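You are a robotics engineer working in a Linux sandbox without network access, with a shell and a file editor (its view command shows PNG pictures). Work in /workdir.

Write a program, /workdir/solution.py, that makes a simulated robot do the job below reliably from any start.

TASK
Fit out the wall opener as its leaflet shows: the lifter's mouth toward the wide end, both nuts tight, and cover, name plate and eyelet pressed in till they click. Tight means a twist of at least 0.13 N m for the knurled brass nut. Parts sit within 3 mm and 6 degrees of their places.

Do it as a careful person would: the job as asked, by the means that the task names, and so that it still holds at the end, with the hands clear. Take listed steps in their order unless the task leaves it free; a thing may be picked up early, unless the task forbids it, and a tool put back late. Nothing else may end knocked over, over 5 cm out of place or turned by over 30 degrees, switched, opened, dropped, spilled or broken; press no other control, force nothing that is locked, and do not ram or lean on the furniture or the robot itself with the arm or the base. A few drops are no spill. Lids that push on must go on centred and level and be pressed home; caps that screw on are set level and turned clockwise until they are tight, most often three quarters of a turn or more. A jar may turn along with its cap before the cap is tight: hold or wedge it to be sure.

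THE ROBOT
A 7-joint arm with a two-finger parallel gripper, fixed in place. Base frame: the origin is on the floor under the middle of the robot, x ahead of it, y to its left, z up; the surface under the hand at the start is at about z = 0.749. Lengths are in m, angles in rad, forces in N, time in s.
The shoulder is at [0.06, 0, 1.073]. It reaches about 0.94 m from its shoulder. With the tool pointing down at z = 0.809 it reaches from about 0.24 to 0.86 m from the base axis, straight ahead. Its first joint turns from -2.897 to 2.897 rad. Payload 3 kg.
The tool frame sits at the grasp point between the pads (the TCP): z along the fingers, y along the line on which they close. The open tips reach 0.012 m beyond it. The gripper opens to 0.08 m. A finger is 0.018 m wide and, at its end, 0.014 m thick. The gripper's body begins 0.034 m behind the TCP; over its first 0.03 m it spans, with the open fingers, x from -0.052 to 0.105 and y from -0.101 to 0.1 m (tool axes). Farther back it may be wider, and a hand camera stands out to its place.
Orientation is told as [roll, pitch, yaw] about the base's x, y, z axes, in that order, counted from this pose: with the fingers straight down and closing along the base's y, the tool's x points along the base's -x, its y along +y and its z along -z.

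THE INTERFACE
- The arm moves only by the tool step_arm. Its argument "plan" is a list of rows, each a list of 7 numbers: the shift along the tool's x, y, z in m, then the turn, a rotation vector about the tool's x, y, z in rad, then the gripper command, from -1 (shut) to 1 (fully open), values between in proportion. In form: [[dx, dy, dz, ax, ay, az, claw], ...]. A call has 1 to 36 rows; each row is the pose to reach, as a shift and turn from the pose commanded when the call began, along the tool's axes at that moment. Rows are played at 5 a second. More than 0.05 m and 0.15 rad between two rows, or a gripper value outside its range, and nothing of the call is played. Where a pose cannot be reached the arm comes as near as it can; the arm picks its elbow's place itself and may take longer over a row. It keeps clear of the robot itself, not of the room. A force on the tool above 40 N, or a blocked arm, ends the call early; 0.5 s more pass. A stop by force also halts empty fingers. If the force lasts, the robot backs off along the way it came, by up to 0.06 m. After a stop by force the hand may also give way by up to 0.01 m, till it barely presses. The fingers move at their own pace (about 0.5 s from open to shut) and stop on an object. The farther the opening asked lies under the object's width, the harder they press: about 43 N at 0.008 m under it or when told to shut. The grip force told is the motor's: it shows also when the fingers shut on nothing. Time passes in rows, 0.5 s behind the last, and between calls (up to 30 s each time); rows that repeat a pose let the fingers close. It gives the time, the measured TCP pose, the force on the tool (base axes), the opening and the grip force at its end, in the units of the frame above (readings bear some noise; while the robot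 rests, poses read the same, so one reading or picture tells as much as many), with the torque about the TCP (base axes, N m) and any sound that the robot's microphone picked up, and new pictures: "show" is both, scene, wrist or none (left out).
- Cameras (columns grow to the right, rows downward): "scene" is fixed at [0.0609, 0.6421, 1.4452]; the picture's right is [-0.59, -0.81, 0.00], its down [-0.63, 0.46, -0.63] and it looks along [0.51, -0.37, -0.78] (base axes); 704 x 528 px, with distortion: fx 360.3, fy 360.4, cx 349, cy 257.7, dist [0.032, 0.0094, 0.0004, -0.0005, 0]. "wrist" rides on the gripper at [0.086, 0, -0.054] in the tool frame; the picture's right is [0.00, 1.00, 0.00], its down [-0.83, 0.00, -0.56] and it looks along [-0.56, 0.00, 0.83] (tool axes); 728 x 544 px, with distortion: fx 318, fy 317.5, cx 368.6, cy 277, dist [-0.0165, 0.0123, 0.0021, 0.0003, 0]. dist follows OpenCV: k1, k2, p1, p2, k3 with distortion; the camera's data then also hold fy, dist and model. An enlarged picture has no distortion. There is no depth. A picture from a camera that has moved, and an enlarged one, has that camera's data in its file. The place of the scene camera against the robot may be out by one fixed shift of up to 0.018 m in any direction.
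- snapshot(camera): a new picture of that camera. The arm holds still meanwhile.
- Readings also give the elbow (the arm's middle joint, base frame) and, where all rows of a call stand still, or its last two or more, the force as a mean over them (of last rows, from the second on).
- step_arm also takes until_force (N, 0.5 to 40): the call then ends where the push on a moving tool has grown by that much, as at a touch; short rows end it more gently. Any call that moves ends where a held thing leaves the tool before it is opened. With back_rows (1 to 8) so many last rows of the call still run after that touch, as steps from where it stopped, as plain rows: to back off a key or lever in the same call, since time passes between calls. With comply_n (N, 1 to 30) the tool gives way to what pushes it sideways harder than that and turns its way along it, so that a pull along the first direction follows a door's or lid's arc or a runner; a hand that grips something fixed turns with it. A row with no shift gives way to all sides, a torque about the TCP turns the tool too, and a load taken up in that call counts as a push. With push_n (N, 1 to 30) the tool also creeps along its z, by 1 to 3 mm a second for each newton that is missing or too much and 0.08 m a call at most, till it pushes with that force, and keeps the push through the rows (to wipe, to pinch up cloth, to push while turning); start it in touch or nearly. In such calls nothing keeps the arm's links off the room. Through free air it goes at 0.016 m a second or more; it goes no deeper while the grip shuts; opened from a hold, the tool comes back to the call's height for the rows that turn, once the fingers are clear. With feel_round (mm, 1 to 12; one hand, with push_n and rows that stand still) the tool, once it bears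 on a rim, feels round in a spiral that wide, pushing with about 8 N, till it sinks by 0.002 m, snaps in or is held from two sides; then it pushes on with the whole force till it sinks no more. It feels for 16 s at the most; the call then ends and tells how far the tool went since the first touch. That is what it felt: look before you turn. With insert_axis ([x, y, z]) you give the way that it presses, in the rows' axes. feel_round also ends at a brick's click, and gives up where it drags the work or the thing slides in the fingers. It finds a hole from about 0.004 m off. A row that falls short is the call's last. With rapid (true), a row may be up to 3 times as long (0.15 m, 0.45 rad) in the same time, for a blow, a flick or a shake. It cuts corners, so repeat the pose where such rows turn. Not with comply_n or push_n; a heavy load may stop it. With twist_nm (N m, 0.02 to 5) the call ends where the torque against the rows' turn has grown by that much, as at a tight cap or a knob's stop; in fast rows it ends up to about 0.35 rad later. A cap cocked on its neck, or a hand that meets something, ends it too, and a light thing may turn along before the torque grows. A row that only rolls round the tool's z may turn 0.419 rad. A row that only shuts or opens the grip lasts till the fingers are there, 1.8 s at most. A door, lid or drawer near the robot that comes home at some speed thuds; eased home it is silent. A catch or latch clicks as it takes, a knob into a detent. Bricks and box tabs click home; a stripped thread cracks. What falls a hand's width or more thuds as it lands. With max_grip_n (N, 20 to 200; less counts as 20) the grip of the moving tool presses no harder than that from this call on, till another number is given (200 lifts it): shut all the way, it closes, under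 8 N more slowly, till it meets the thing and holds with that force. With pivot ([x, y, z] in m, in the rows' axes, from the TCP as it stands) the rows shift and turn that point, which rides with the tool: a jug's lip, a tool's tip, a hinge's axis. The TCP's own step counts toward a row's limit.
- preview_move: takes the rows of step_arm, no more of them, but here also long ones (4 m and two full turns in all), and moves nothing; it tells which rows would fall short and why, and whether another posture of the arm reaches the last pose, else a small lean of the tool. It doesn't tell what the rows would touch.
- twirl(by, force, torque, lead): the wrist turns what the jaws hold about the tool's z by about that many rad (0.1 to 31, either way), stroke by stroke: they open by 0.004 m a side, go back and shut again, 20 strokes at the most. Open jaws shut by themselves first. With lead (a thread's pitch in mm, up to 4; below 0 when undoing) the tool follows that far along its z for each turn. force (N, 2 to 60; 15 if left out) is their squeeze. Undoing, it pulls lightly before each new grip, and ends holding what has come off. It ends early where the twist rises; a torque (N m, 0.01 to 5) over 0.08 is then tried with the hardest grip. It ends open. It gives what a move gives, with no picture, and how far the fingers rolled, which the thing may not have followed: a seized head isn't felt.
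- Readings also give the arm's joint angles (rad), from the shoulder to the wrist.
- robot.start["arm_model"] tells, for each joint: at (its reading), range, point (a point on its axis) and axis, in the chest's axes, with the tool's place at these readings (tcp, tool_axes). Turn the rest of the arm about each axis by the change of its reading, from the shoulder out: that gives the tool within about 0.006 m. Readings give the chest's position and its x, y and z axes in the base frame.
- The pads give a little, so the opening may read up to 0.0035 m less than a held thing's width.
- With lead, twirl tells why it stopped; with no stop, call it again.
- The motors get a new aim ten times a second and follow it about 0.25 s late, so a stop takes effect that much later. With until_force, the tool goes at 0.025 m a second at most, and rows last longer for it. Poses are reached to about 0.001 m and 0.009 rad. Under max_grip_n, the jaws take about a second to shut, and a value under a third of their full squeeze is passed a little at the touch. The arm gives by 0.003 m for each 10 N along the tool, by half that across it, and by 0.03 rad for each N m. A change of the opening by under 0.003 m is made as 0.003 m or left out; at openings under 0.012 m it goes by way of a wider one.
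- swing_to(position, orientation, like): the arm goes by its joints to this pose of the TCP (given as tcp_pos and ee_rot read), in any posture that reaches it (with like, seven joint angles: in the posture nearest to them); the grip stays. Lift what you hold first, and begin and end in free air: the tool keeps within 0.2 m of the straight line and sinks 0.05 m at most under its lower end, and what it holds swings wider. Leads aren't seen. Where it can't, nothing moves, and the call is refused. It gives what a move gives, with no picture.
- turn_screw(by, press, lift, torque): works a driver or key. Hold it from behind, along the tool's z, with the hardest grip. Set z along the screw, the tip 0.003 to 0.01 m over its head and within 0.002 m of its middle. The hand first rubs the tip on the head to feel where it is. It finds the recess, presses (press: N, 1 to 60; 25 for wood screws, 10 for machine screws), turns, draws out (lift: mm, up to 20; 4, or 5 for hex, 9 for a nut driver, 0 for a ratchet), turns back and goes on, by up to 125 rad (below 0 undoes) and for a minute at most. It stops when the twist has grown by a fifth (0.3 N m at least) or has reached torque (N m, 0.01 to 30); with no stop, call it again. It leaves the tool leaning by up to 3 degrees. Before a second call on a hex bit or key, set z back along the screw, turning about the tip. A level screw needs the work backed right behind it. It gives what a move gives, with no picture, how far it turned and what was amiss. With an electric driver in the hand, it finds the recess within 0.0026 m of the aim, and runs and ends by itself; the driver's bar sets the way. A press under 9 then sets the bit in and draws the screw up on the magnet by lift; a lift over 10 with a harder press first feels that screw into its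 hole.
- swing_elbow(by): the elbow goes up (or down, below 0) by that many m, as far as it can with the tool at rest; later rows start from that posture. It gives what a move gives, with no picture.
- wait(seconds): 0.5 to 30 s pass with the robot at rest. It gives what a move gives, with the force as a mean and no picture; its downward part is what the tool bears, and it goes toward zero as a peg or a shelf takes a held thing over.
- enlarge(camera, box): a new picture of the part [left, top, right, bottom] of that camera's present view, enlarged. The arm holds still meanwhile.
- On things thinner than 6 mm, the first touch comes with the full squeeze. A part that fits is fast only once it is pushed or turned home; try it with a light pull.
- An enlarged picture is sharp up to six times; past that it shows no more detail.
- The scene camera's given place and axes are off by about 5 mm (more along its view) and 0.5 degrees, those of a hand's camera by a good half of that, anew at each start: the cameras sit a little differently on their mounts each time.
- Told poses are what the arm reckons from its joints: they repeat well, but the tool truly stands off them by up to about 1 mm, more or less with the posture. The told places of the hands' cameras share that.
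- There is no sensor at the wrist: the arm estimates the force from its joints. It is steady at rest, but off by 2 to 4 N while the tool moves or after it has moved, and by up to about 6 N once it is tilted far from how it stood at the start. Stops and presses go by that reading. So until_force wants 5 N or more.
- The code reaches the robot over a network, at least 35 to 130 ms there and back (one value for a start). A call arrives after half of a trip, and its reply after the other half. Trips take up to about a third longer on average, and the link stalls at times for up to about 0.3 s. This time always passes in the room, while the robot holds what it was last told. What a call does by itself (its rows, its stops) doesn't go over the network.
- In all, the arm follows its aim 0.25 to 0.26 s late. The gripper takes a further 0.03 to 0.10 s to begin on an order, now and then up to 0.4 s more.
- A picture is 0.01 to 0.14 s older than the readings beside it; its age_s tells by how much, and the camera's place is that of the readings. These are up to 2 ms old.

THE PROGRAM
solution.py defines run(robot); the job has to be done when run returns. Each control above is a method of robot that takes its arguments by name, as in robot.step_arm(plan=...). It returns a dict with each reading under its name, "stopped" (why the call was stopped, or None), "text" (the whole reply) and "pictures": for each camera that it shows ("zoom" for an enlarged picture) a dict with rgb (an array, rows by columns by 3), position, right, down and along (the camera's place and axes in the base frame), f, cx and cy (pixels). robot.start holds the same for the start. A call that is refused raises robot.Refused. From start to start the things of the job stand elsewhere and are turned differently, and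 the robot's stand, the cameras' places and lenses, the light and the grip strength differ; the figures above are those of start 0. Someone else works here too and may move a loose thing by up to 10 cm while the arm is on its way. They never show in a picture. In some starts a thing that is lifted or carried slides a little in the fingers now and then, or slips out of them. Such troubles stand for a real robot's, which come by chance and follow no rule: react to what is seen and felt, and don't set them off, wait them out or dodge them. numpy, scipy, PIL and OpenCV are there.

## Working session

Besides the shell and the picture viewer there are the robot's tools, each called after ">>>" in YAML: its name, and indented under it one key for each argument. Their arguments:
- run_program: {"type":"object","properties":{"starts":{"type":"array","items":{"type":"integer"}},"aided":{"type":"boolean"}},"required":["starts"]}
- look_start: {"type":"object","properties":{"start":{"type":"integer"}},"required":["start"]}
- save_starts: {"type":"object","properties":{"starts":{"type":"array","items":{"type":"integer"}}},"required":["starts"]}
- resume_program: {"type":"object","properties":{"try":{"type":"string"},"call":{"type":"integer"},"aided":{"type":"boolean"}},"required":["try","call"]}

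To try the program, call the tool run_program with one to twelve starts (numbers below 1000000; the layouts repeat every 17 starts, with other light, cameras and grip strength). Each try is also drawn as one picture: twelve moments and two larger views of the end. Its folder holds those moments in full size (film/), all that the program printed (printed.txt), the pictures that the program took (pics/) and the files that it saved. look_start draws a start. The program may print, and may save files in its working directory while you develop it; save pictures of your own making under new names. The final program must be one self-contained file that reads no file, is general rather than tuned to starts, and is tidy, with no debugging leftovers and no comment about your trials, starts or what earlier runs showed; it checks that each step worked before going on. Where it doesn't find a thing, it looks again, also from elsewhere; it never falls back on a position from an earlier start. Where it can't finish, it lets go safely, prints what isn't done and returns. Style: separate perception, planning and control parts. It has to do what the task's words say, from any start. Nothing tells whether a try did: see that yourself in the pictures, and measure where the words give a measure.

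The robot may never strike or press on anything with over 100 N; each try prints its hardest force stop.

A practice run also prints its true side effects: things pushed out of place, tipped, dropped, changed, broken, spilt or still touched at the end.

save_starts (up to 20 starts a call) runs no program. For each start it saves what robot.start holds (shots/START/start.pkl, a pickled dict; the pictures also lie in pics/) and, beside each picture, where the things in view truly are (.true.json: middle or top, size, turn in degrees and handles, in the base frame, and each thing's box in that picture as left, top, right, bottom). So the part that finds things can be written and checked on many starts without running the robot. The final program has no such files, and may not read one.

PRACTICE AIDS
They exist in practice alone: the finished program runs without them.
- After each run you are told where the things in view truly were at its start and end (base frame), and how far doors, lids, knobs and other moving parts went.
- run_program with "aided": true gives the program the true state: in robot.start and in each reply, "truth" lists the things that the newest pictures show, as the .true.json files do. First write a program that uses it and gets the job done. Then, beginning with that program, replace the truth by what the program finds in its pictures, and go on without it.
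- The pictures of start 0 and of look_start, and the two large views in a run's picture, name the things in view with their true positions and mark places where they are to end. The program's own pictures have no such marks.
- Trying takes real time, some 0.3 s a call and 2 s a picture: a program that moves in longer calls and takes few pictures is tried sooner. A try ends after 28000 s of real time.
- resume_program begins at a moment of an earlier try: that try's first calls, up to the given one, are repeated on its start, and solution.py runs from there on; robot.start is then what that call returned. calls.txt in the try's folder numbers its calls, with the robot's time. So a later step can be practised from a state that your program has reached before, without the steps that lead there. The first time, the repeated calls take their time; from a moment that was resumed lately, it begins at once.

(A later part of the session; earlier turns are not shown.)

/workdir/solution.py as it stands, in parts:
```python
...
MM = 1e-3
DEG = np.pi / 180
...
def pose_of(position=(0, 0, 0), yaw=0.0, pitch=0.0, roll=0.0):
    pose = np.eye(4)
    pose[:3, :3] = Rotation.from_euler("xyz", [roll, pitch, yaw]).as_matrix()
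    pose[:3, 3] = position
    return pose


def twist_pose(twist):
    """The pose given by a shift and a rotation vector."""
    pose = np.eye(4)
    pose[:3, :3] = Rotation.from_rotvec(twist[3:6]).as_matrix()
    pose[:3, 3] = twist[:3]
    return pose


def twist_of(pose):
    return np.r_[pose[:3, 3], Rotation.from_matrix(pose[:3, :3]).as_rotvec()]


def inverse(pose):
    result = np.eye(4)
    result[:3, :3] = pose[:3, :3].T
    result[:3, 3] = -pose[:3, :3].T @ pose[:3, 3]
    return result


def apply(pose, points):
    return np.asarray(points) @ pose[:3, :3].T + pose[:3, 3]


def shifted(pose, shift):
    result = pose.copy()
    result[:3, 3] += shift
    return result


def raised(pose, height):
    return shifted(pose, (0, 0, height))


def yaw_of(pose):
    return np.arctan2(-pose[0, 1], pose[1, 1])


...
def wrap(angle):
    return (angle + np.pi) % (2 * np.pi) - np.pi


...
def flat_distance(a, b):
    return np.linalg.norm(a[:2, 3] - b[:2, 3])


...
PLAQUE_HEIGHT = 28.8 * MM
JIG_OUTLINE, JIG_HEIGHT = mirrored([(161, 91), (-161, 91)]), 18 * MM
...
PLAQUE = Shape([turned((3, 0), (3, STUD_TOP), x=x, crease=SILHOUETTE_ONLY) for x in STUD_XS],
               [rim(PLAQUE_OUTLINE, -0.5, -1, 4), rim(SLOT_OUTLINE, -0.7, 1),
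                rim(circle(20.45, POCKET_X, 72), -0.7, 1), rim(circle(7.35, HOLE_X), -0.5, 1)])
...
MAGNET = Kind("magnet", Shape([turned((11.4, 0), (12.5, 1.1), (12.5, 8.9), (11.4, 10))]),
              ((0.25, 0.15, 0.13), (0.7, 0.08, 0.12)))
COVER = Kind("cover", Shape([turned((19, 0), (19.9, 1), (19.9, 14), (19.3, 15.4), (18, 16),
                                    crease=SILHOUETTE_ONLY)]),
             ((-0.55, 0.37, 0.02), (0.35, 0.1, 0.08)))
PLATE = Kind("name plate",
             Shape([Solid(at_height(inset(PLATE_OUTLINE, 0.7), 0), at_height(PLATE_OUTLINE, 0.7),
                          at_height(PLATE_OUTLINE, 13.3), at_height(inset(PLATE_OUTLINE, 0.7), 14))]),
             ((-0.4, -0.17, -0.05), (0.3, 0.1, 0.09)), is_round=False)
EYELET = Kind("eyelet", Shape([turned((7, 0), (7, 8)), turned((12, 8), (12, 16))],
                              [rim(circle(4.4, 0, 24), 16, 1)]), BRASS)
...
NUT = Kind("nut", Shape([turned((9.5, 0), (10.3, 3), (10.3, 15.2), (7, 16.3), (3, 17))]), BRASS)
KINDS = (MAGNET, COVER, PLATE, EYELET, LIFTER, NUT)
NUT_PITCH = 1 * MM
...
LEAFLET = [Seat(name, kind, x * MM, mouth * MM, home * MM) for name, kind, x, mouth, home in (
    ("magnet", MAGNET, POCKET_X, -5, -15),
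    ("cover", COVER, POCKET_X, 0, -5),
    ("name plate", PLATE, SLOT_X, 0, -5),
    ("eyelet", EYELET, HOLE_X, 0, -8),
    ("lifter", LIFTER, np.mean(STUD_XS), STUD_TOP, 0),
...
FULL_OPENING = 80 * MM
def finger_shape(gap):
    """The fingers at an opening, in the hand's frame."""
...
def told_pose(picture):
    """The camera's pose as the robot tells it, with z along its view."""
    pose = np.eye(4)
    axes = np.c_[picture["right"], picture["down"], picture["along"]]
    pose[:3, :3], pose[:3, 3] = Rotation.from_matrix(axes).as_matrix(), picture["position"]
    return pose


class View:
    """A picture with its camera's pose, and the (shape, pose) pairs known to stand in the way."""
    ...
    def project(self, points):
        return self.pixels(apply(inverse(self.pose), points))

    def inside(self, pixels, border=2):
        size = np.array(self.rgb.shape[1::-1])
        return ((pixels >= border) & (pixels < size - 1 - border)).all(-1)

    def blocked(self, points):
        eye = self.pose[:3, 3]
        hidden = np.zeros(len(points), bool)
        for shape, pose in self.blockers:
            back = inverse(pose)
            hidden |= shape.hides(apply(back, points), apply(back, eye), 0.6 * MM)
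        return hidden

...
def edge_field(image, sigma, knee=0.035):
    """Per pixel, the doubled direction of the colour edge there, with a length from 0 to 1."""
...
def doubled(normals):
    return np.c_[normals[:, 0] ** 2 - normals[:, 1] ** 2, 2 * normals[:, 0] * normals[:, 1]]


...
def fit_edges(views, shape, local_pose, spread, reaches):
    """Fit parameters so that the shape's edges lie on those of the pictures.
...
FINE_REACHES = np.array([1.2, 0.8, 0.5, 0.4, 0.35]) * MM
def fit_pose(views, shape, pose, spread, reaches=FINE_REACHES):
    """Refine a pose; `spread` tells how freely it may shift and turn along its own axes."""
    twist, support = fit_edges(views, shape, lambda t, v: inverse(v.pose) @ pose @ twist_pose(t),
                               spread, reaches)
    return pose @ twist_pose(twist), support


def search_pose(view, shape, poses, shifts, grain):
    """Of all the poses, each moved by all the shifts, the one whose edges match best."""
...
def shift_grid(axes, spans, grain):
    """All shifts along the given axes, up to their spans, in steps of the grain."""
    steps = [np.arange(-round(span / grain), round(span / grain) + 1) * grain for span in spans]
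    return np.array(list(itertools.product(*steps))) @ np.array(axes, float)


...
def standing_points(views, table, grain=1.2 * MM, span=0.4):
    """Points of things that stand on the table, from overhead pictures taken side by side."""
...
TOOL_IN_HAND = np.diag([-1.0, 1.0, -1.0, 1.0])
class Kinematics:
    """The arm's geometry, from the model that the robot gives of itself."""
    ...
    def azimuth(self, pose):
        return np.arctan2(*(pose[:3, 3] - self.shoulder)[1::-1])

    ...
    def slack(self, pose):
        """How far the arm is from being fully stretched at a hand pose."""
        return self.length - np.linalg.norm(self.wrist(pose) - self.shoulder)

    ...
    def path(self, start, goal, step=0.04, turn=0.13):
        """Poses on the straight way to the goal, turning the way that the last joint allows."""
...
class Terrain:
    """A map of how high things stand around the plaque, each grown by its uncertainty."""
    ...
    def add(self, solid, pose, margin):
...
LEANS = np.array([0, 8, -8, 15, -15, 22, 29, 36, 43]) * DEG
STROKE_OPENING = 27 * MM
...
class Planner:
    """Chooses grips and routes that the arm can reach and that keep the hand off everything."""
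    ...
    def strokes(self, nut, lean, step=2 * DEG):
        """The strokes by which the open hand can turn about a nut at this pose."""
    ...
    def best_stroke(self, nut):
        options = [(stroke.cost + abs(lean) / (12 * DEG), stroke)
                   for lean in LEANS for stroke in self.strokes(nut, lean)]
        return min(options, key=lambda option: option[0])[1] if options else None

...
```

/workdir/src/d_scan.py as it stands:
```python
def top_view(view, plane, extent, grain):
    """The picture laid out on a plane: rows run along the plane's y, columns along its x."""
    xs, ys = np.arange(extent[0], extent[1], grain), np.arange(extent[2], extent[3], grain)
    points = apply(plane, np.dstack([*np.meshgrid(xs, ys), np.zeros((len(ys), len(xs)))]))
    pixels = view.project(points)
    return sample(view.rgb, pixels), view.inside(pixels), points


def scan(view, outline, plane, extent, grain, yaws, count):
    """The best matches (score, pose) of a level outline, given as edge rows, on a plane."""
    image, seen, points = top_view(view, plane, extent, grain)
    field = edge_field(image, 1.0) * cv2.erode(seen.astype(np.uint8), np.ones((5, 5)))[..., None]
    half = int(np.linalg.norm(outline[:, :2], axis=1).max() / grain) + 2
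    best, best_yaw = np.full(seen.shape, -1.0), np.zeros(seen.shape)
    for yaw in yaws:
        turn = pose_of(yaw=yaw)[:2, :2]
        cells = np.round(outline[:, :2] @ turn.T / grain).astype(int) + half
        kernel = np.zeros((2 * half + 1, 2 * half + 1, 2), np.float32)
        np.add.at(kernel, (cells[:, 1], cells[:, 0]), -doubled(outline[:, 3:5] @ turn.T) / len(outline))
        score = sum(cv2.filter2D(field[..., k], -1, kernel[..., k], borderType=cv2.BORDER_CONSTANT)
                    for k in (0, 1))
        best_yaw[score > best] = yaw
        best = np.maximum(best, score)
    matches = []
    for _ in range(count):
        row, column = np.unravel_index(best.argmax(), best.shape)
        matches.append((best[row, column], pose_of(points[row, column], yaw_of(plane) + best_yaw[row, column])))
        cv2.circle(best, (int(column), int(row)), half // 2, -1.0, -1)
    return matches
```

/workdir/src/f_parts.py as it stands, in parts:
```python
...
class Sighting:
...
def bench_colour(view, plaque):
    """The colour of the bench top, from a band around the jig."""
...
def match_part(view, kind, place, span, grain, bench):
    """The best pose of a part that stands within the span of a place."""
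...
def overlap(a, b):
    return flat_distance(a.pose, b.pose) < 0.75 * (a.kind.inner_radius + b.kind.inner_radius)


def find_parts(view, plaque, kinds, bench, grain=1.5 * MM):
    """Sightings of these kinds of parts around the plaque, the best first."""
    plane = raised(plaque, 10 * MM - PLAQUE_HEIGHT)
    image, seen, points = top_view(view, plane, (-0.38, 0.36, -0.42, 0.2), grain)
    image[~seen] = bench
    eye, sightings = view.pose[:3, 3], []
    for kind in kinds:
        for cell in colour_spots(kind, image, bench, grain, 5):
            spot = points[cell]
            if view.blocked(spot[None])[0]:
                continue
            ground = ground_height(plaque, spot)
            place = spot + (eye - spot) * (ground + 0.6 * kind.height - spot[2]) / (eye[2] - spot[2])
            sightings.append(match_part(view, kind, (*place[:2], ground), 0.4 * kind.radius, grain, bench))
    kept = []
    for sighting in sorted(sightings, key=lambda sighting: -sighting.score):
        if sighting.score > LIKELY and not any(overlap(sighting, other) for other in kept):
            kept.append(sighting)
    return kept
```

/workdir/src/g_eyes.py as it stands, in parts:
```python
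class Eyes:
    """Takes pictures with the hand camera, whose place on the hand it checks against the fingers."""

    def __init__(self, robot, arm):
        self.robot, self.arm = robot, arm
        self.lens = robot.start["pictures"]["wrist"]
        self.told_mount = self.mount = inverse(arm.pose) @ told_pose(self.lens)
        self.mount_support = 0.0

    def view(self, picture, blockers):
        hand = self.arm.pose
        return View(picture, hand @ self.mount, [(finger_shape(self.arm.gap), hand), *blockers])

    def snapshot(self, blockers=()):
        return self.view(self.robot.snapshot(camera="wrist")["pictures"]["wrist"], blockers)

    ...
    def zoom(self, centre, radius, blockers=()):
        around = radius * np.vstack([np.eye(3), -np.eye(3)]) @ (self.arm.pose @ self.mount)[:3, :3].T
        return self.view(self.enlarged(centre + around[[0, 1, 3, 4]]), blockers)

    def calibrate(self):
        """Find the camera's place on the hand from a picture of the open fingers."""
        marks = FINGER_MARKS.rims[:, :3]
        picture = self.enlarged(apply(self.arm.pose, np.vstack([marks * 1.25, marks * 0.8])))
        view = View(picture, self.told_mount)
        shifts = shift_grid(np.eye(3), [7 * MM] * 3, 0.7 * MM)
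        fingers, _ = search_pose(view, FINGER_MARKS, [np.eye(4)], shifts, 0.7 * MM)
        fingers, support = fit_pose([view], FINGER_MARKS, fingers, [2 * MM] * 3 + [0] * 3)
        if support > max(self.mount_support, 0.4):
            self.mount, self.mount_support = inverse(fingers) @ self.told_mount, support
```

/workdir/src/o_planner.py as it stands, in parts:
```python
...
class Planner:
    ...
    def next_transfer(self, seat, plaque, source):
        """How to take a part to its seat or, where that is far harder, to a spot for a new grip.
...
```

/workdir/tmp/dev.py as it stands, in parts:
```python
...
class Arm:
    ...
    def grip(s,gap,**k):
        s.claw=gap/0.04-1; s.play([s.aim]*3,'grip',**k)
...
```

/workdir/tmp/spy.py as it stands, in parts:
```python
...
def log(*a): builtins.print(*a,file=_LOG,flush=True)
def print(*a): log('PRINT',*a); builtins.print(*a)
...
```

```bash
cd /workdir; cat > src/h_bench.py <<'E'


class Bench:
    """What is known of the workplace: the plaque, the parts and whatever else stands about."""

    SURE = 0.55

    def __init__(self, scene):
        """Begin with the plaque's rough pose, from the scene camera's picture."""
        view = View(scene, told_pose(scene))
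        self.plaque = scan(view, PLAQUE.rims, pose_of((0, 0, 0.77)), (-0.1, 1.0, -0.95, 0.95), 3 * MM,
                           np.arange(0, 360, 4) * DEG)
        self.colour = None
        self.standing = np.empty((0, 3))
        self.loose = []
        self.seated = []

    def table(self):
        return self.plaque[2, 3] - PLAQUE_HEIGHT

    def fitted(self):
        """The (shape, pose) pairs of the parts that are on the plaque."""
        return [(seat.kind.shape, seat.pose(self.plaque, seat.home)) for seat in self.seated]

    def measure_plaque(self, views):
        """Find the plaque's pose from overhead views; tells whether it was found."""
        middle = min(views, key=lambda view: flat_distance(view.pose, self.plaque))
        poses = [self.plaque @ pose_of(yaw=yaw) for yaw in np.arange(-6, 7) * DEG]
        pose, _ = search_pose(middle, PLAQUE, poses, shift_grid(np.eye(3)[:2], [0.04] * 2, 2 * MM), 2 * MM)
        pose, support = fit_pose(views, PLAQUE, pose, [5 * MM] * 3 + [0, 0, 0.03],
                                 np.array([6, 4, 3, 2, 1.5, 1.2, 1]) * MM)
        log('plaque', pose[:3, 3].round(4), round(yaw_of(pose) / DEG, 2), round(support, 2))  #DEV
        if support > 0.3:
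            self.plaque = pose
        return support > 0.3

    def follow_plaque(self, view):
        """Measure the plaque again from close by, as it has some play in its jig."""
        pose, support = fit_pose([view], PLAQUE, self.plaque, [1.5 * MM, 1.5 * MM, 0.3 * MM, 0, 0, 0.005],
                                 np.r_[3 * MM, 2 * MM, FINE_REACHES])
        log('follow', (twist_of(inverse(self.plaque) @ pose) * 1e3).round(2), round(support, 2))  #DEV
        if support > 0.3:
            self.plaque = pose
        return support > 0.3

    def note_parts(self, view):
        """Bring the loose parts up to date with an overhead view; returns those seen in it."""
        colour = bench_colour(view, self.plaque)
        self.colour = self.colour if colour is None else colour
        kinds = dict.fromkeys(seat.kind for seat in LEAFLET if seat not in self.seated)
        seen = [sighting for sighting in find_parts(view, self.plaque, kinds, self.colour)
                if all(flat_distance(sighting.pose, pose) > 12 * MM for _, pose in self.fitted())]
        log('seen', [(s.kind.name, s.pose[:3, 3].round(3).tolist(), round(float(s.score), 2)) for s in seen])  #DEV
        self.loose = seen + [old for old in self.loose if not in_full_view(view, old)
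                             and not any(overlap(old, new) for new in seen)]
        return seen

    def confirm(self, view, sighting, span):
        """The part as a close view shows it near an earlier sighting, or None if it is not there."""
        rivals = [kind for kind in KINDS if kind.colour == sighting.kind.colour]
        found = [match_part(view, kind, sighting.pose[:3, 3], span, 0.8 * MM, self.colour) for kind in rivals]
        log('confirm', [(s.kind.name, s.pose[:3, 3].round(4).tolist(), round(yaw_of(s.pose) / DEG, 1), round(float(s.score), 2)) for s in found])  #DEV
        best = max(found, key=lambda other: other.score)
        self.loose = [other for other in self.loose if other is not sighting]
        if best.score < self.SURE * 0.8:
            return None
        self.loose = [best] + [other for other in self.loose if not overlap(other, best)]
        return best if best.kind is sighting.kind else None

    def note_standing(self, points, sightings):
        """Keep the points that belong neither to the jig and its plaque nor to a part."""
        local = apply(inverse(self.plaque), points)
        known = (np.abs(local[:, :2]) < (np.abs(JIG_OUTLINE).max(0) + 12) * MM).all(1)
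        for sighting in sightings:
            known |= np.linalg.norm(points[:, :2] - sighting.pose[:2, 3], axis=1) < sighting.kind.radius + 10 * MM
        self.standing = points[~known | (points[:, 2] > self.table() + 60 * MM)]

    def terrain(self, without=None):
        """The height map, leaving out the part that is to be moved."""
        things = [(shape, pose, 1 * MM) for shape, pose in self.fitted()]
        things += [(other.kind.shape, other.pose, 2 * MM) for other in self.loose
                   if other is not without and other.pose[2, 3] < self.table() + 5 * MM]
        return Terrain(self.plaque, self.standing, things)
E
python - <<'E'
s=open('/workdir/src/d_scan.py').read()
i=s.index('def scan(')
s=s[:i]+'''def scan(view, outline, plane, extent, grain, yaws):
    """The pose at which a level outline, given as edge rows, matches best on a plane."""
    image, seen, points = top_view(view, plane, extent, grain)
    field = edge_field(image, 1.0) * cv2.erode(seen.astype(np.uint8), np.ones((5, 5)))[..., None]
    half = int(np.linalg.norm(outline[:, :2], axis=1).max() / grain) + 2
    matches = []
    for yaw in yaws:
        turn = pose_of(yaw=yaw)[:2, :2]
        cells = np.round(outline[:, :2] @ turn.T / grain).astype(int) + half
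        kernel = np.zeros((2 * half + 1, 2 * half + 1, 2), np.float32)
        np.add.at(kernel, (cells[:, 1], cells[:, 0]), -doubled(outline[:, 3:5] @ turn.T) / len(outline))
        score = sum(cv2.filter2D(field[..., k], -1, kernel[..., k], borderType=cv2.BORDER_CONSTANT)
                    for k in (0, 1))
        matches.append((score.max(), pose_of(points.reshape(-1, 3)[score.argmax()], yaw_of(plane) + yaw)))
    return max(matches, key=lambda match: match[0])[1]
'''
open('/workdir/src/d_scan.py','w').write(s)
s=open('/workdir/src/f_parts.py').read()
s=s.replace("(-0.38, 0.36, -0.42, 0.2)","(-0.38, 0.3, -0.4, 0.16)")
s=s.replace('''def find_parts(''','''def in_full_view(view, sighting):
    corners = apply(sighting.pose, sighting.kind.corners)
    return view.inside(view.project(corners), 30).all() and not view.blocked(corners).any()


def find_parts(''')
s+='''

def find_held(view, kind, hand, expected):
    """The pose of a part between the fingers, where it may have slid from the expected pose."""
    level = pose_of(hand[:3, 3], yaw_of(hand))

    def fit(pose, spread, reaches):
        def moved(twist):
            return level @ twist_pose(twist) @ inverse(level) @ pose

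        twist, support = fit_edges([view], kind.shape, lambda t, v: inverse(v.pose) @ moved(t), spread, reaches)
        return moved(twist), support

    spin = 0 if kind.is_round else 0.01
    firm = fit(expected, [2 * MM, 1 * MM, 0.2 * MM, 0, 0, spin], np.r_[3 * MM, 2 * MM, FINE_REACHES])
    tilted = [level @ pose_of(pitch=pitch) @ inverse(level) @ expected for pitch in np.arange(-24, 25, 6) * DEG]
    guess, _ = search_pose(view, kind.shape, tilted, shift_grid(level[:3, [0, 2]].T, [9 * MM] * 2, 0.7 * MM), 0.7 * MM)
    slid = fit(guess, [2 * MM, 1 * MM, 2 * MM, 0, 0.1, spin], np.r_[1.5 * MM, FINE_REACHES])
    for name, (pose, support) in (('firm', firm), ('slid', slid)):  #DEV
        log('held', name, (twist_of(inverse(level) @ pose @ inverse(expected) @ level) * 1e3).round(1), round(support, 2))  #DEV
    return slid if slid[1] > firm[1] + 0.08 else firm
'''
open('/workdir/src/f_parts.py','w').write(s)
E
cat > src/p_arm.py <<'E'


# ======================================================================================
# Control
# ======================================================================================

class Setback(Exception):
    """A step did not work as planned, and may be tried again."""


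class Arm:
    """Moves the hand through poses in the base frame and keeps its latest reading."""

    MOST_ROWS = 36

    def __init__(self, robot):
        self.robot = robot
        self.kinematics = Kinematics(robot.start)
        self.clicks = 0
        self.note(robot.start)
        self.aim, self.opening = self.pose, self.gap

    def note(self, reading):
        roll, pitch, yaw = reading["ee_rot"]
        self.pose = pose_of(reading["tcp_pos"], yaw, pitch, roll)
        self.last_joint = reading["joint angles"][6]
        self.gap = reading["finger_gap"]
        self.twist = reading["ft_torque"][2]
        self.clicks += any(sound in str(reading.get("heard")) for sound in ("snap", "click"))
        self.stopped = reading.get("stopped") or next((key for key in reading if "out of reach" in key), None)

    def play(self, poses, openings=None, **options):
        """Go through the poses; tells whether the last one was reached without a stop."""
        openings = openings or [self.opening] * len(poses)
        rows = list(zip(poses, np.clip(2 * np.array(openings) / FULL_OPENING - 1, -1, 1).tolist()))
        self.opening = openings[-1]
        for first in range(0, len(rows), self.MOST_ROWS):
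            batch = rows[first:first + self.MOST_ROWS]
            origin = inverse(self.aim @ TOOL_IN_HAND)
            plan = [[*twist_of(origin @ pose @ TOOL_IN_HAND).tolist(), claw] for pose, claw in batch]
            self.note(self.robot.step_arm(plan=plan, **options))
            self.aim = self.pose if self.stopped else batch[-1][0]
            if self.stopped:
                return False
        return True

    def turn_to(self, goal):
        return self.kinematics.turn(self.pose, self.last_joint, goal)

    def move(self, goal, step=0.03, **options):
        """Go straight to a pose through free air."""
        self.aim = self.pose
        return self.play(path(self.aim, goal, self.turn_to(goal), step) + [goal], **options)

    def settle(self, goal, tolerance):
        """Go to a nearby pose, and again until the arm stands within the tolerance of it."""
        for _ in range(5):
            miss = twist_of(inverse(goal) @ self.pose)
            if np.linalg.norm(miss[:3]) < tolerance and np.abs(miss[3:]).max() < 0.01:
                break
            if not self.move(goal, 0.01):
                return False
        return True

    def rise(self, height, step=0.02, **options):
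        """Go straight up, or down if the height is below zero."""
        start, goal = self.aim, raised(self.aim, height)
        reached = self.play(path(start, goal, 0.0, step) + [goal], **options)
        if not reached:
            self.aim = raised(start, self.pose[2, 3] - start[2, 3])
        return reached

    def push(self, depth, force):
        """Go down by the depth at most; tells whether something pushed back with this force."""
        return not self.rise(-depth, 2 * MM, until_force=force)

    def relax(self):
        """Stop bearing down on what is under the hand."""
        if self.pose[2, 3] - self.aim[2, 3] > 1 * MM:
            self.rise(self.pose[2, 3] - self.aim[2, 3])

    def set_opening(self, opening, **options):
        self.play([self.aim] * 2, [opening] * 2, **options)

    def swing(self, goal):
        """Go by the joints to a pose in free air, ending with the elbow up."""
        posture = self.kinematics.posture(goal, swivel=True)
        if posture is None:
            return False
        try:
            self.note(self.robot.swing_to(
                position=goal[:3, 3].tolist(), like=posture.tolist(),
                orientation=Rotation.from_matrix(goal[:3, :3]).as_euler("xyz").tolist()))
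        except self.robot.Refused:
            return False
        self.aim = self.pose if self.stopped else goal
        return not self.stopped
E
cat > src/q_job.py <<'E'


class Fitter:
    """Carries out the leaflet's steps."""

    STATIONS = [(0.2, -0.11), (0.0, -0.11), (-0.2, -0.11)]
    EYE_HEIGHT, SAFE_HEIGHT, HOVER = 0.38, 0.2, 0.04

    def __init__(self, robot):
        self.arm = Arm(robot)
        self.eyes = Eyes(robot, self.arm)
        self.bench = Bench(robot.start["pictures"]["scene"])
        self.kind = self.grip = self.held = None

    # ---- Looking around ----

    def travel(self, goal):
        """Take the empty hand to a pose over the top of everything."""
        arm, safe = self.arm, self.bench.table() + self.SAFE_HEIGHT
        if arm.pose[2, 3] < safe - 5 * MM:
            arm.move(raised(arm.pose, safe - arm.pose[2, 3]), 0.04)
        above = raised(goal, max(0.0, safe - goal[2, 3]))
        if not (arm.swing(above) or arm.move(above)) or not (above[2, 3] == goal[2, 3] or arm.move(goal, 0.04)):
            raise Setback("the arm did not get to its place")

    def overlook(self, point):
        """Put the camera high over a point on the bench."""
        kinematics = self.arm.kinematics
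        for pitch, winding in itertools.product((34, 24, 12, 0), (0, 180, 90, -90)):
            hand = pose_of(yaw=kinematics.azimuth(pose_of(point)) + winding * DEG, pitch=pitch * DEG)
            hand[:3, 3] = point - apply(hand @ self.eyes.mount, (0, 0, self.EYE_HEIGHT))
            if kinematics.slack(hand) > 0.03 and kinematics.posture(hand) is not None:
                self.travel(hand)
                if self.arm.opening < FULL_OPENING - MM:
                    self.arm.set_opening(FULL_OPENING)
                return
        raise Setback("no view of that place can be reached")

    def stations(self):
        return [apply(self.bench.plaque, (x, y, -PLAQUE_HEIGHT)) for x, y in self.STATIONS]

    def survey(self):
        """Measure the plaque, the parts and all that stands near them from three stations."""
        arm, bench, shots = self.arm, self.bench, []
        for station in self.stations():
            self.overlook(station)
            if self.eyes.mount_support < 0.85:
                self.eyes.calibrate()
            centre = arm.aim
            shots.append([self.eyes.snapshot()])
            for bearing in arm.kinematics.azimuth(centre) + np.array([135, -135]) * DEG:
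                arm.move(shifted(centre, 0.035 * np.array([np.cos(bearing), np.sin(bearing), 0])))
                shots[-1].append(self.eyes.snapshot())
        for view in sum(shots, []):
            view.pose = view.hand @ self.eyes.mount
        if not bench.measure_plaque([views[0] for views in shots]):
            raise Setback("the plaque is not in sight")
        sightings = [sighting for views in (shots[1], shots[0], shots[2]) for sighting in bench.note_parts(views[0])]
        bench.note_standing(np.vstack([standing_points(views, bench.table()) for views in shots]), sightings)

    def locate(self, kind):
        """Find a loose part of a kind: where it was last seen, and then from all the stations."""
        bench = self.bench
        known = sorted((other for other in bench.loose if other.kind is kind), key=lambda other: -other.score)
        for point in [other.pose[:3, 3] for other in known[:2]] + self.stations():
            self.overlook(point)
            for sighting in bench.note_parts(self.eyes.snapshot(bench.fitted())):
                found = sighting.kind is kind and self.inspect(sighting, 5 * MM)
                if found:
                    return found
        raise Setback(f"no {kind.name} is in sight")

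    def inspect(self, sighting, span):
        kind = sighting.kind
        view = self.eyes.zoom(apply(sighting.pose, (0, 0, kind.height / 2)), kind.radius + span + 8 * MM,
                              self.bench.fitted())
        return self.bench.confirm(view, sighting, span)

    # ---- Taking and carrying ----

    def take(self, seat):
        """Grip the part for a seat; returns its transfer and whether that ends at the seat."""
        arm, bench, kind = self.arm, self.bench, seat.kind
        sighting = self.locate(kind)
        for _ in range(3):
            planner = Planner(arm.kinematics, bench.terrain(sighting))
            transfer, direct = planner.next_transfer(seat, bench.plaque, sighting.pose)
            if transfer.grip is None:
                raise Setback(f"the {kind.name} cannot be reached")
            log('PLAN', seat.name, direct, transfer.grip, round(transfer.cost, 1), 'lean', round(np.arcsin(-transfer.pick[2, 0]) / DEG))  #DEV
            self.travel(raised(transfer.pick, self.HOVER))
            arm.set_opening(transfer.grip.opening)
            planned, sighting = sighting, self.inspect(sighting, 12 * MM)
            if sighting is None:
                raise Setback(f"the {kind.name} is no longer where it was")
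            change = sighting.pose @ inverse(planned.pose)
            if flat_distance(sighting.pose, planned.pose) < 5 * MM and abs(yaw_of(change)) < 5 * DEG:
                break
        else:
            raise Setback(f"the {kind.name} does not stay in its place")
        pick = change @ transfer.pick
        arm.settle(raised(pick, kind.height + 3 * MM), 1 * MM)
        if arm.push(arm.pose[2, 3] - pick[2, 3], 9):
            raise Setback(f"the fingers met something beside the {kind.name}")
        arm.set_opening(0.0, max_grip_n=NUT_SQUEEZE if kind is NUT else 200)
        self.kind, self.grip = kind, transfer.grip
        self.held = inverse(raised(pick, arm.pose[2, 3] - pick[2, 3])) @ sighting.pose
        if abs(arm.gap - transfer.grip.width + 1.5 * MM) > 3.5 * MM:
            raise Setback(f"the fingers did not close on the {kind.name}")
        bench.loose.remove(sighting)
        return transfer, direct

    def check_hold(self):
        if self.arm.gap < self.grip.width - 6 * MM:
            kind, self.held = self.kind, None
            self.bench.loose.append(Sighting(kind, pose_of((*self.arm.pose[:2, 3], self.bench.table())), 1.0))
            raise Setback(f"the {kind.name} slipped out of the fingers")

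    def carry(self, goal):
        """Lift the held part as little as will do and take it to the hand pose `goal`."""
        arm = self.arm
        load = apply(self.held, np.vstack([solid.points for solid in self.kind.shape.solids]))
        planner = Planner(arm.kinematics, self.bench.terrain())
        route = planner.route(arm.aim, goal, arm.turn_to(goal), self.grip.width, load)
        arrived = arm.play(path(arm.aim, route[0], 0.0, 0.015) + route + path(route[-1], goal, 0.0, 0.015) + [goal])
        self.check_hold()
        if not arrived:
            raise Setback(f"the arm was stopped while it carried the {self.kind.name}")

    def let_go(self, rise=HOVER):
        self.arm.relax()
        self.arm.set_opening(self.grip.opening)
        self.held = None
        self.arm.rise(rise)

    def set_down(self, place):
        """Stand the held part on the bench at the hand pose `place`."""
        self.carry(raised(place, 12 * MM))
        self.arm.push(14 * MM, 6)
        self.check_hold()
        self.bench.loose.append(Sighting(self.kind, self.arm.pose @ self.held, 1.0))
        self.let_go()

    # ---- Seating ----

    def line_up(self, seat, place):
        """Bring the held part over its seat, by pictures that show both. Returns the height of
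        the hand at which the part's underside is level with the plaque's top."""
        arm, bench, kind = self.arm, self.bench, seat.kind
        hover = max(seat.mouth, 0) + 12 * MM
        part = place @ self.held
        self.carry(raised(place, bench.plaque[2, 3] + hover - part[2, 3]))
        for _ in range(4):
            part = arm.pose @ self.held
            view = self.eyes.zoom(apply(part, (0, 0, -6 * MM)), max(55 * MM, kind.radius + 15 * MM), bench.fitted())
            part, support = find_held(view, kind, arm.pose, part)
            self.held = inverse(arm.pose) @ part
            view.blockers.append((kind.shape, part))
            if support < 0.25 or not bench.follow_plaque(view):
                raise Setback(f"the {kind.name} and its seat cannot be made out")
            goal = seat.pose(bench.plaque, 0.0)
            if kind.is_round:
                goal = pose_of(goal[:3, 3], yaw_of(part))
            goal = goal @ inverse(self.held)
            miss = twist_of(inverse(raised(goal, hover)) @ arm.pose)
            if np.linalg.norm(miss[:3]) < 3.5 * MM and np.abs(miss[3:]).max() < 3 * DEG:
                break
            arm.move(raised(goal, hover), 0.01)
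            self.check_hold()
        arm.settle(raised(goal, seat.mouth + 2 * MM if kind is not MAGNET else 2 * MM), 0.4 * MM)
        self.check_hold()
        return goal[2, 3]

    def insert(self, seat, place):
        """Lower the held part into its seat; a push fit is pressed till it clicks."""
        arm, kind = self.arm, seat.kind
        zero = self.line_up(seat, place)
        clicks = arm.clicks
        stop = seat.mouth - 0.5 * MM if kind is MAGNET else seat.home
        arm.push(arm.pose[2, 3] - zero - stop + (1 if kind is MAGNET else 5) * MM, 7)
        log('depth', round((arm.pose[2, 3] - zero) * 1e3, 1), arm.clicks - clicks)  #DEV
        if kind in (COVER, PLATE, EYELET):
            for force in (18, 30):
                if arm.clicks == clicks:
                    arm.push(20 * MM, force)
                    log('depth', round((arm.pose[2, 3] - zero) * 1e3, 1), arm.clicks - clicks)  #DEV
        self.check_hold()
        if arm.clicks == clicks and arm.pose[2, 3] - zero > stop + 2 * MM:
            raise Setback(f"the {seat.name} did not go into its seat")
        self.let_go()

    def turn_nut(self, stroke, nut, height):
        """One stroke, with the shut hand sinking by the thread's pitch; returns how far it turned."""
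        arm = self.arm
        start = arm.aim
        poses = [raised(nut @ pose_of(yaw=-angle) @ inverse(nut) @ start, -NUT_PITCH * angle / (2 * np.pi))
                 for angle in np.linspace(0, stroke.angle, int(stroke.angle / 0.14) + 2)[1:]]
        arm.play(poses)

    def screw(self, seat, place):
        """Set the held nut on its stud and turn it, stroke by stroke, till it is tight."""
        arm, bench = self.arm, self.bench
        zero = self.line_up(seat, place)
        arm.push(9 * MM, 6)
        self.check_hold()
        height = arm.pose[2, 3] - zero
        log('nut contact', round(height * 1e3, 1))  #DEV
        if not 10.5 * MM < height < 13.2 * MM:
            raise Setback("the nut did not sit on its stud")
        nut = seat.pose(bench.plaque, seat.home)
        planner = Planner(arm.kinematics, bench.terrain())
        lean = LEANS[np.abs(LEANS - np.arcsin(-place[2, 0])).argmin()]
        stroke = min(planner.strokes(nut, lean), key=lambda other: abs(wrap(yaw_of(other.start) - yaw_of(place))))
        best = planner.best_stroke(nut)
        hand = raised(arm.aim, -1.5 * MM)
        turned, twists = 0.0, []
        while turned < 9 * 2 * np.pi:
            sunk = min(turned / (2 * np.pi) * NUT_PITCH, height - seat.home)
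            angles = np.linspace(0, stroke.angle, int(stroke.angle / 0.14) + 2)
            poses = [nut @ pose_of(yaw=-angle) @ inverse(nut) @ hand for angle in angles]
            if turned:
                back = poses[::-1]
                arm.play([arm.aim] + back + [poses[0]] * 2, [STROKE_OPENING] * (len(back) + 1) + [0.0] * 2)
                self.check_hold()
            before = arm.twist
            arm.play(poses[1:])
            twists.append(arm.twist - before)
            turned += stroke.angle
            hand = raised(stroke.start, height - seat.home - min(turned / (2 * np.pi) * NUT_PITCH, height - seat.home))
            if turned > 5 * 2 * np.pi and np.mean(twists[-5:]) > 0.2:
                break
        log('turned', round(turned / 2 / np.pi, 2), np.round(twists, 2))  #DEV
        self.grip = replace(self.grip, play=STROKE_OPENING - self.grip.width)
        self.let_go()

    def look_at_seat(self, seat):
        view = self.eyes.zoom(seat.pose(self.bench.plaque, seat.home + seat.kind.height / 2)[:3, 3],
                              seat.kind.radius + 25 * MM, self.bench.fitted())

    def fit(self, seat):
        for _ in range(3):
            transfer, direct = self.take(seat)
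            if direct:
                break
            self.set_down(transfer.place)
        (self.screw if seat.kind is NUT else self.insert)(seat, transfer.place)
        self.look_at_seat(seat)
        self.bench.seated.append(seat)


NUT_SQUEEZE = 33


def run(robot):
    fitter = Fitter(robot)
    fitter.survey()
    for seat in LEAFLET:
        for attempt in range(3):
            try:
                fitter.fit(seat)
                break
            except Setback as setback:
                print(seat.name, setback)
                if fitter.held is not None:
                    return
        else:
            return
    fitter.overlook(fitter.bench.plaque[:3, 3]); fitter.eyes.snapshot()
E
python - <<'E'
s=open('/workdir/src/g_eyes.py').read()
s=s.replace('''        return View(picture, hand @ self.mount, [(finger_shape(self.arm.gap), hand), *blockers])
''','''        view = View(picture, hand @ self.mount, [(finger_shape(self.arm.gap), hand), *blockers])
        view.hand = hand
        return view
''')
s=s.replace("        if support > max(self.mount_support","        log('mount', (fingers[:3, 3] * 1e3).round(1), round(support, 2))  #DEV\n        if support > max(self.mount_support")
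open('/workdir/src/g_eyes.py','w').write(s)
E
cat > build.sh <<'E'
#!/bin/bash
cd /workdir
cat src/[a-y]_*.py tmp/spy.py > solution.py
python -m py_compile solution.py && python -m pyflakes solution.py 2>/dev/null | head
E
chmod +x build.sh; ./build.sh
```

```text
(no output)
```

>>> run_program:
  starts: [0,2,5,12]
  aided: true

```text
start 0: the program ran to its end; ended at 196 s after 130 calls; force stops 0; side effects: wo lifter is still touched; picture: runs/016_start0/film.png
truly, at the start (base frame, m): pot magnet middle [0.297, 0.403, 0.745], turned 110.0 degrees; hooded iron lifter middle [0.342, 0.674, 0.752], turned -149.0 degrees; walnut magnet cover middle [0.305, 0.309, 0.748], turned -168.0 degrees; green name plate middle [0.412, 0.479, 0.747], turned -25.0 degrees; brass hanging eyelet middle [0.355, 0.505, 0.748], turned 86.0 degrees; knurled brass nut middle [0.372, 0.36, 0.748], turned -114.0 degrees; knurled brass nut middle [0.356, 0.449, 0.748], turned 123.0 degrees; caddy end panel middle [0.385, 0.205, 0.808], turned 0.0 degrees; caddy cross divider middle [0.363, 0.16, 0.779], turned 0.0 degrees; pine slat middle [0.45, 0.04, 0.758], turned -90.0 degrees; pine slat middle [0.45, 0.078, 0.758], turned -90.0 degrees; walnut slat middle [0.45, 0.003, 0.758], turned -90.0 degrees; caddy end panel middle [0.543, 0.16, 0.808], turned 0.0 degrees; pine slat middle [0.45, 0.115, 0.758], turned -90.0 degrees; walnut slat middle [0.45, -0.035, 0.758], turned -90.0 degrees; pine slat middle [0.45, -0.072, 0.758], turned -90.0 degrees
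truly, at the end (base frame, m): hooded iron lifter middle [0.53, 0.496, 0.787], turned -89.0 degrees; walnut magnet cover middle [0.531, 0.409, 0.772], turned 177.0 degrees; brass hanging eyelet middle [0.53, 0.578, 0.769], turned 75.0 degrees; knurled brass nut middle [0.372, 0.36, 0.748], turned -114.0 degrees; knurled brass nut middle [0.356, 0.449, 0.748], turned 123.0 degrees; opener plaque middle [0.531, 0.461, 0.766], turned -90.0 degrees; leaflet middle [0.792, 0.459, 0.873], turned -88.0 degrees; caddy cross divider middle [0.565, 0.205, 0.779], turned 0.0 degrees; caddy end panel middle [0.385, 0.205, 0.808], turned 0.0 degrees; caddy end panel middle [0.543, 0.16, 0.808], turned 0.0 degrees; cherry pocket opener middle [0.435, 0.825, 0.749], turned -87.0 degrees; shipping label middle [0.555, 0.84, 0.815], turned -90.0 degrees; blue fixings pack middle [0.335, 0.78, 0.755], turned -95.0 degrees; label feeder middle [0.581, 0.84, 0.777], turned -90.0 degrees; caddy cross divider middle [0.363, 0.16, 0.779], turned 0.0 degrees; pine slat middle [0.45, 0.115, 0.758], turned -90.0 degrees
truly, parts that move: brown carton right bottom flap turns from 90 (shut) to 0 (open) degrees: -0 at the start, -0 to -0 on the way, -0 at the end; brown carton right wall turns from 90 (shut) to 0 (open) degrees: 2 at the start, 2 to 2 on the way, 2 at the end; brown carton back bottom flap turns from 90 (shut) to 0 (open) degrees: 0 at the start, 0 to 0 on the way, 0 at the end
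lifter the lifter did not go into its seat

start 2: the program ran to its end; ended at 210 s after 133 calls; force stops 0; side effects: wo lifter is still touched; picture: runs/016_start2/film.png
truly, at the start (base frame, m): pot magnet middle [0.367, 0.324, 0.745], turned 72.0 degrees; hooded iron lifter middle [0.355, 0.597, 0.752], turned 91.0 degrees; walnut magnet cover middle [0.301, 0.311, 0.748], turned -80.0 degrees; green name plate middle [0.306, 0.434, 0.747], turned 157.0 degrees; brass hanging eyelet middle [0.313, 0.503, 0.748], turned 115.0 degrees; knurled brass nut middle [0.367, 0.463, 0.748], turned -105.0 degrees; knurled brass nut middle [0.41, 0.513, 0.748], turned -4.0 degrees; caddy end panel middle [0.543, 0.16, 0.808], turned 0.0 degrees; caddy end panel middle [0.385, 0.205, 0.808], turned 0.0 degrees; pine slat middle [0.45, 0.115, 0.758], turned -90.0 degrees; pine slat middle [0.45, 0.078, 0.758], turned -90.0 degrees; caddy cross divider middle [0.363, 0.16, 0.779], turned 0.0 degrees; pine slat middle [0.45, 0.04, 0.758], turned -90.0 degrees; caddy cross divider middle [0.565, 0.205, 0.779], turned 0.0 degrees; walnut slat middle [0.45, 0.003, 0.758], turned -90.0 degrees; walnut slat middle [0.45, -0.035, 0.758], turned -90.0 degrees
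truly, at the end (base frame, m): hooded iron lifter middle [0.531, 0.497, 0.793], turned -90.0 degrees; walnut magnet cover middle [0.531, 0.409, 0.772], turned -93.0 degrees; green name plate middle [0.531, 0.353, 0.771], turned -90.0 degrees; brass hanging eyelet middle [0.531, 0.578, 0.769], turned 103.0 degrees; knurled brass nut middle [0.367, 0.463, 0.748], turned -105.0 degrees; knurled brass nut middle [0.41, 0.513, 0.748], turned -4.0 degrees; opener plaque middle [0.531, 0.461, 0.766], turned -90.0 degrees; leaflet middle [0.791, 0.468, 0.873], turned -90.0 degrees; caddy cross divider middle [0.565, 0.205, 0.779], turned 0.0 degrees; caddy end panel middle [0.385, 0.205, 0.808], turned 0.0 degrees; cherry pocket opener middle [0.435, 0.825, 0.749], turned -87.0 degrees; caddy end panel middle [0.543, 0.16, 0.808], turned 0.0 degrees; shipping label middle [0.555, 0.84, 0.815], turned -90.0 degrees; blue fixings pack middle [0.335, 0.78, 0.755], turned -95.0 degrees; label feeder middle [0.581, 0.84, 0.777], turned -90.0 degrees; caddy cross divider middle [0.363, 0.16, 0.779], turned 0.0 degrees
truly, parts that move: brown carton right bottom flap turns from 90 (shut) to 0 (open) degrees: -0 at the start, -0 to -0 on the way, -0 at the end; brown carton right wall turns from 90 (shut) to 0 (open) degrees: 2 at the start, 2 to 2 on the way, 2 at the end
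name plate the name plate is no longer where it was
lifter the lifter did not go into its seat

start 5: the program ran to its end; ended at 189 s after 121 calls; force stops 0; side effects: wo eyelet is still touched; picture: runs/016_start5/film.png
truly, at the start (base frame, m): pot magnet middle [0.306, 0.406, 0.745], turned -86.0 degrees; hooded iron lifter middle [0.304, 0.52, 0.752], turned -65.0 degrees; walnut magnet cover middle [0.31, 0.348, 0.748], turned 126.0 degrees; green name plate middle [0.352, 0.626, 0.747], turned -55.0 degrees; brass hanging eyelet middle [0.388, 0.465, 0.748], turned 23.0 degrees; knurled brass nut middle [0.367, 0.412, 0.748], turned 69.0 degrees; knurled brass nut middle [0.395, 0.369, 0.748], turned -157.0 degrees; caddy end panel middle [0.385, 0.255, 0.808], turned 0.0 degrees; caddy cross divider middle [0.363, 0.21, 0.779], turned 0.0 degrees; caddy end panel middle [0.543, 0.21, 0.808], turned 0.0 degrees; pine slat middle [0.45, 0.128, 0.758], turned -90.0 degrees; pine slat middle [0.45, 0.165, 0.758], turned -90.0 degrees; pine slat middle [0.45, 0.09, 0.758], turned -90.0 degrees; walnut slat middle [0.45, 0.053, 0.758], turned -90.0 degrees; walnut slat middle [0.45, 0.015, 0.758], turned -90.0 degrees; caddy cross divider middle [0.565, 0.255, 0.779], turned 0.0 degrees
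truly, at the end (base frame, m): hooded iron lifter middle [0.304, 0.52, 0.752], turned -65.0 degrees; brass hanging eyelet middle [0.531, 0.629, 0.777], turned 26.0 degrees; knurled brass nut middle [0.367, 0.412, 0.748], turned 69.0 degrees; knurled brass nut middle [0.395, 0.369, 0.748], turned -157.0 degrees; opener plaque middle [0.531, 0.51, 0.766], turned -90.0 degrees; cherry pocket opener middle [0.435, 0.875, 0.749], turned -87.0 degrees; label feeder middle [0.581, 0.89, 0.777], turned -90.0 degrees; leaflet middle [0.789, 0.514, 0.873], turned -89.0 degrees; blue fixings pack middle [0.335, 0.83, 0.755], turned -95.0 degrees; round balm tin middle [0.335, 0.915, 0.754], turned -90.0 degrees; caddy end panel middle [0.385, 0.255, 0.808], turned 0.0 degrees; brown carton right top flap middle [0.52, 1.06, 0.744], turned to -0.0 degrees (shut 90.0, open 0.0); brown carton right wall middle [0.44, 1.06, 0.744], turned to 2.0 degrees (shut 90.0, open 0.0)
truly, parts that move: brown carton right top flap turns from 90 (shut) to 0 (open) degrees: -0 at the start, -0 to -0 on the way, -0 at the end; brown carton right wall turns from 90 (shut) to 0 (open) degrees: 2 at the start, 2 to 2 on the way, 2 at the end
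magnet the magnet slipped out of the fingers
eyelet the eyelet did not go into its seat

start 12: the program ran to its end; ended at 612 s after 295 calls; force stops 0; side effects: wo nut0 is still touched; picture: runs/016_start12/film.png
truly, at the start (base frame, m): pot magnet middle [0.531, 0.406, 0.745], turned 61.0 degrees; hooded iron lifter middle [0.326, 0.463, 0.752], turned 89.0 degrees; walnut magnet cover middle [0.55, 0.48, 0.748], turned -23.0 degrees; green name plate middle [0.248, 0.454, 0.747], turned 69.0 degrees; brass hanging eyelet middle [0.24, 0.565, 0.748], turned 107.0 degrees; knurled brass nut middle [0.478, 0.506, 0.748], turned 69.0 degrees; knurled brass nut middle [0.472, 0.46, 0.748], turned -39.0 degrees
truly, at the end (base frame, m): hooded iron lifter middle [0.405, 0.631, 0.781], turned 0.0 degrees; walnut magnet cover middle [0.492, 0.631, 0.772], turned -11.0 degrees; green name plate middle [0.548, 0.631, 0.771], turned 0.0 degrees; brass hanging eyelet middle [0.323, 0.631, 0.769], turned 103.0 degrees; knurled brass nut middle [0.368, 0.631, 0.789], turned -3.0 degrees; knurled brass nut middle [0.44, 0.631, 0.783], turned -141.0 degrees; opener plaque middle [0.44, 0.631, 0.766], turned 0.0 degrees; leaflet middle [0.44, 0.899, 0.873], turned 0.0 degrees; cherry pocket opener middle [0.075, 0.535, 0.749], turned 3.0 degrees; shipping label middle [0.06, 0.655, 0.815], turned 0.0 degrees; label feeder middle [0.06, 0.681, 0.777], turned 0.0 degrees; blue fixings pack middle [0.12, 0.435, 0.755], turned -5.0 degrees; caddy cross divider middle [0.695, 0.665, 0.779], turned 90.0 degrees; caddy end panel middle [0.695, 0.485, 0.808], turned 90.0 degrees; caddy end panel middle [0.74, 0.643, 0.808], turned 90.0 degrees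; round balm tin middle [0.035, 0.435, 0.754], turned 0.0 degrees
truly, parts that move: brown carton right wall turns from 90 (shut) to 0 (open) degrees: 2 at the start, 2 to 2 on the way, 2 at the end; brown carton right bottom flap turns from 90 (shut) to 0 (open) degrees: -0 at the start, -0 to -0 on the way, -0 at the end; brown carton back bottom flap turns from 90 (shut) to 0 (open) degrees: 0 at the start, 0 to 0 on the way, 0 at the end; brown carton right top flap turns from 90 (shut) to 0 (open) degrees: -0 at the start, -0 to -0 on the way, -0 at the end
lifter the lifter slipped out of the fingers
second nut the nut did not sit on its stud
```

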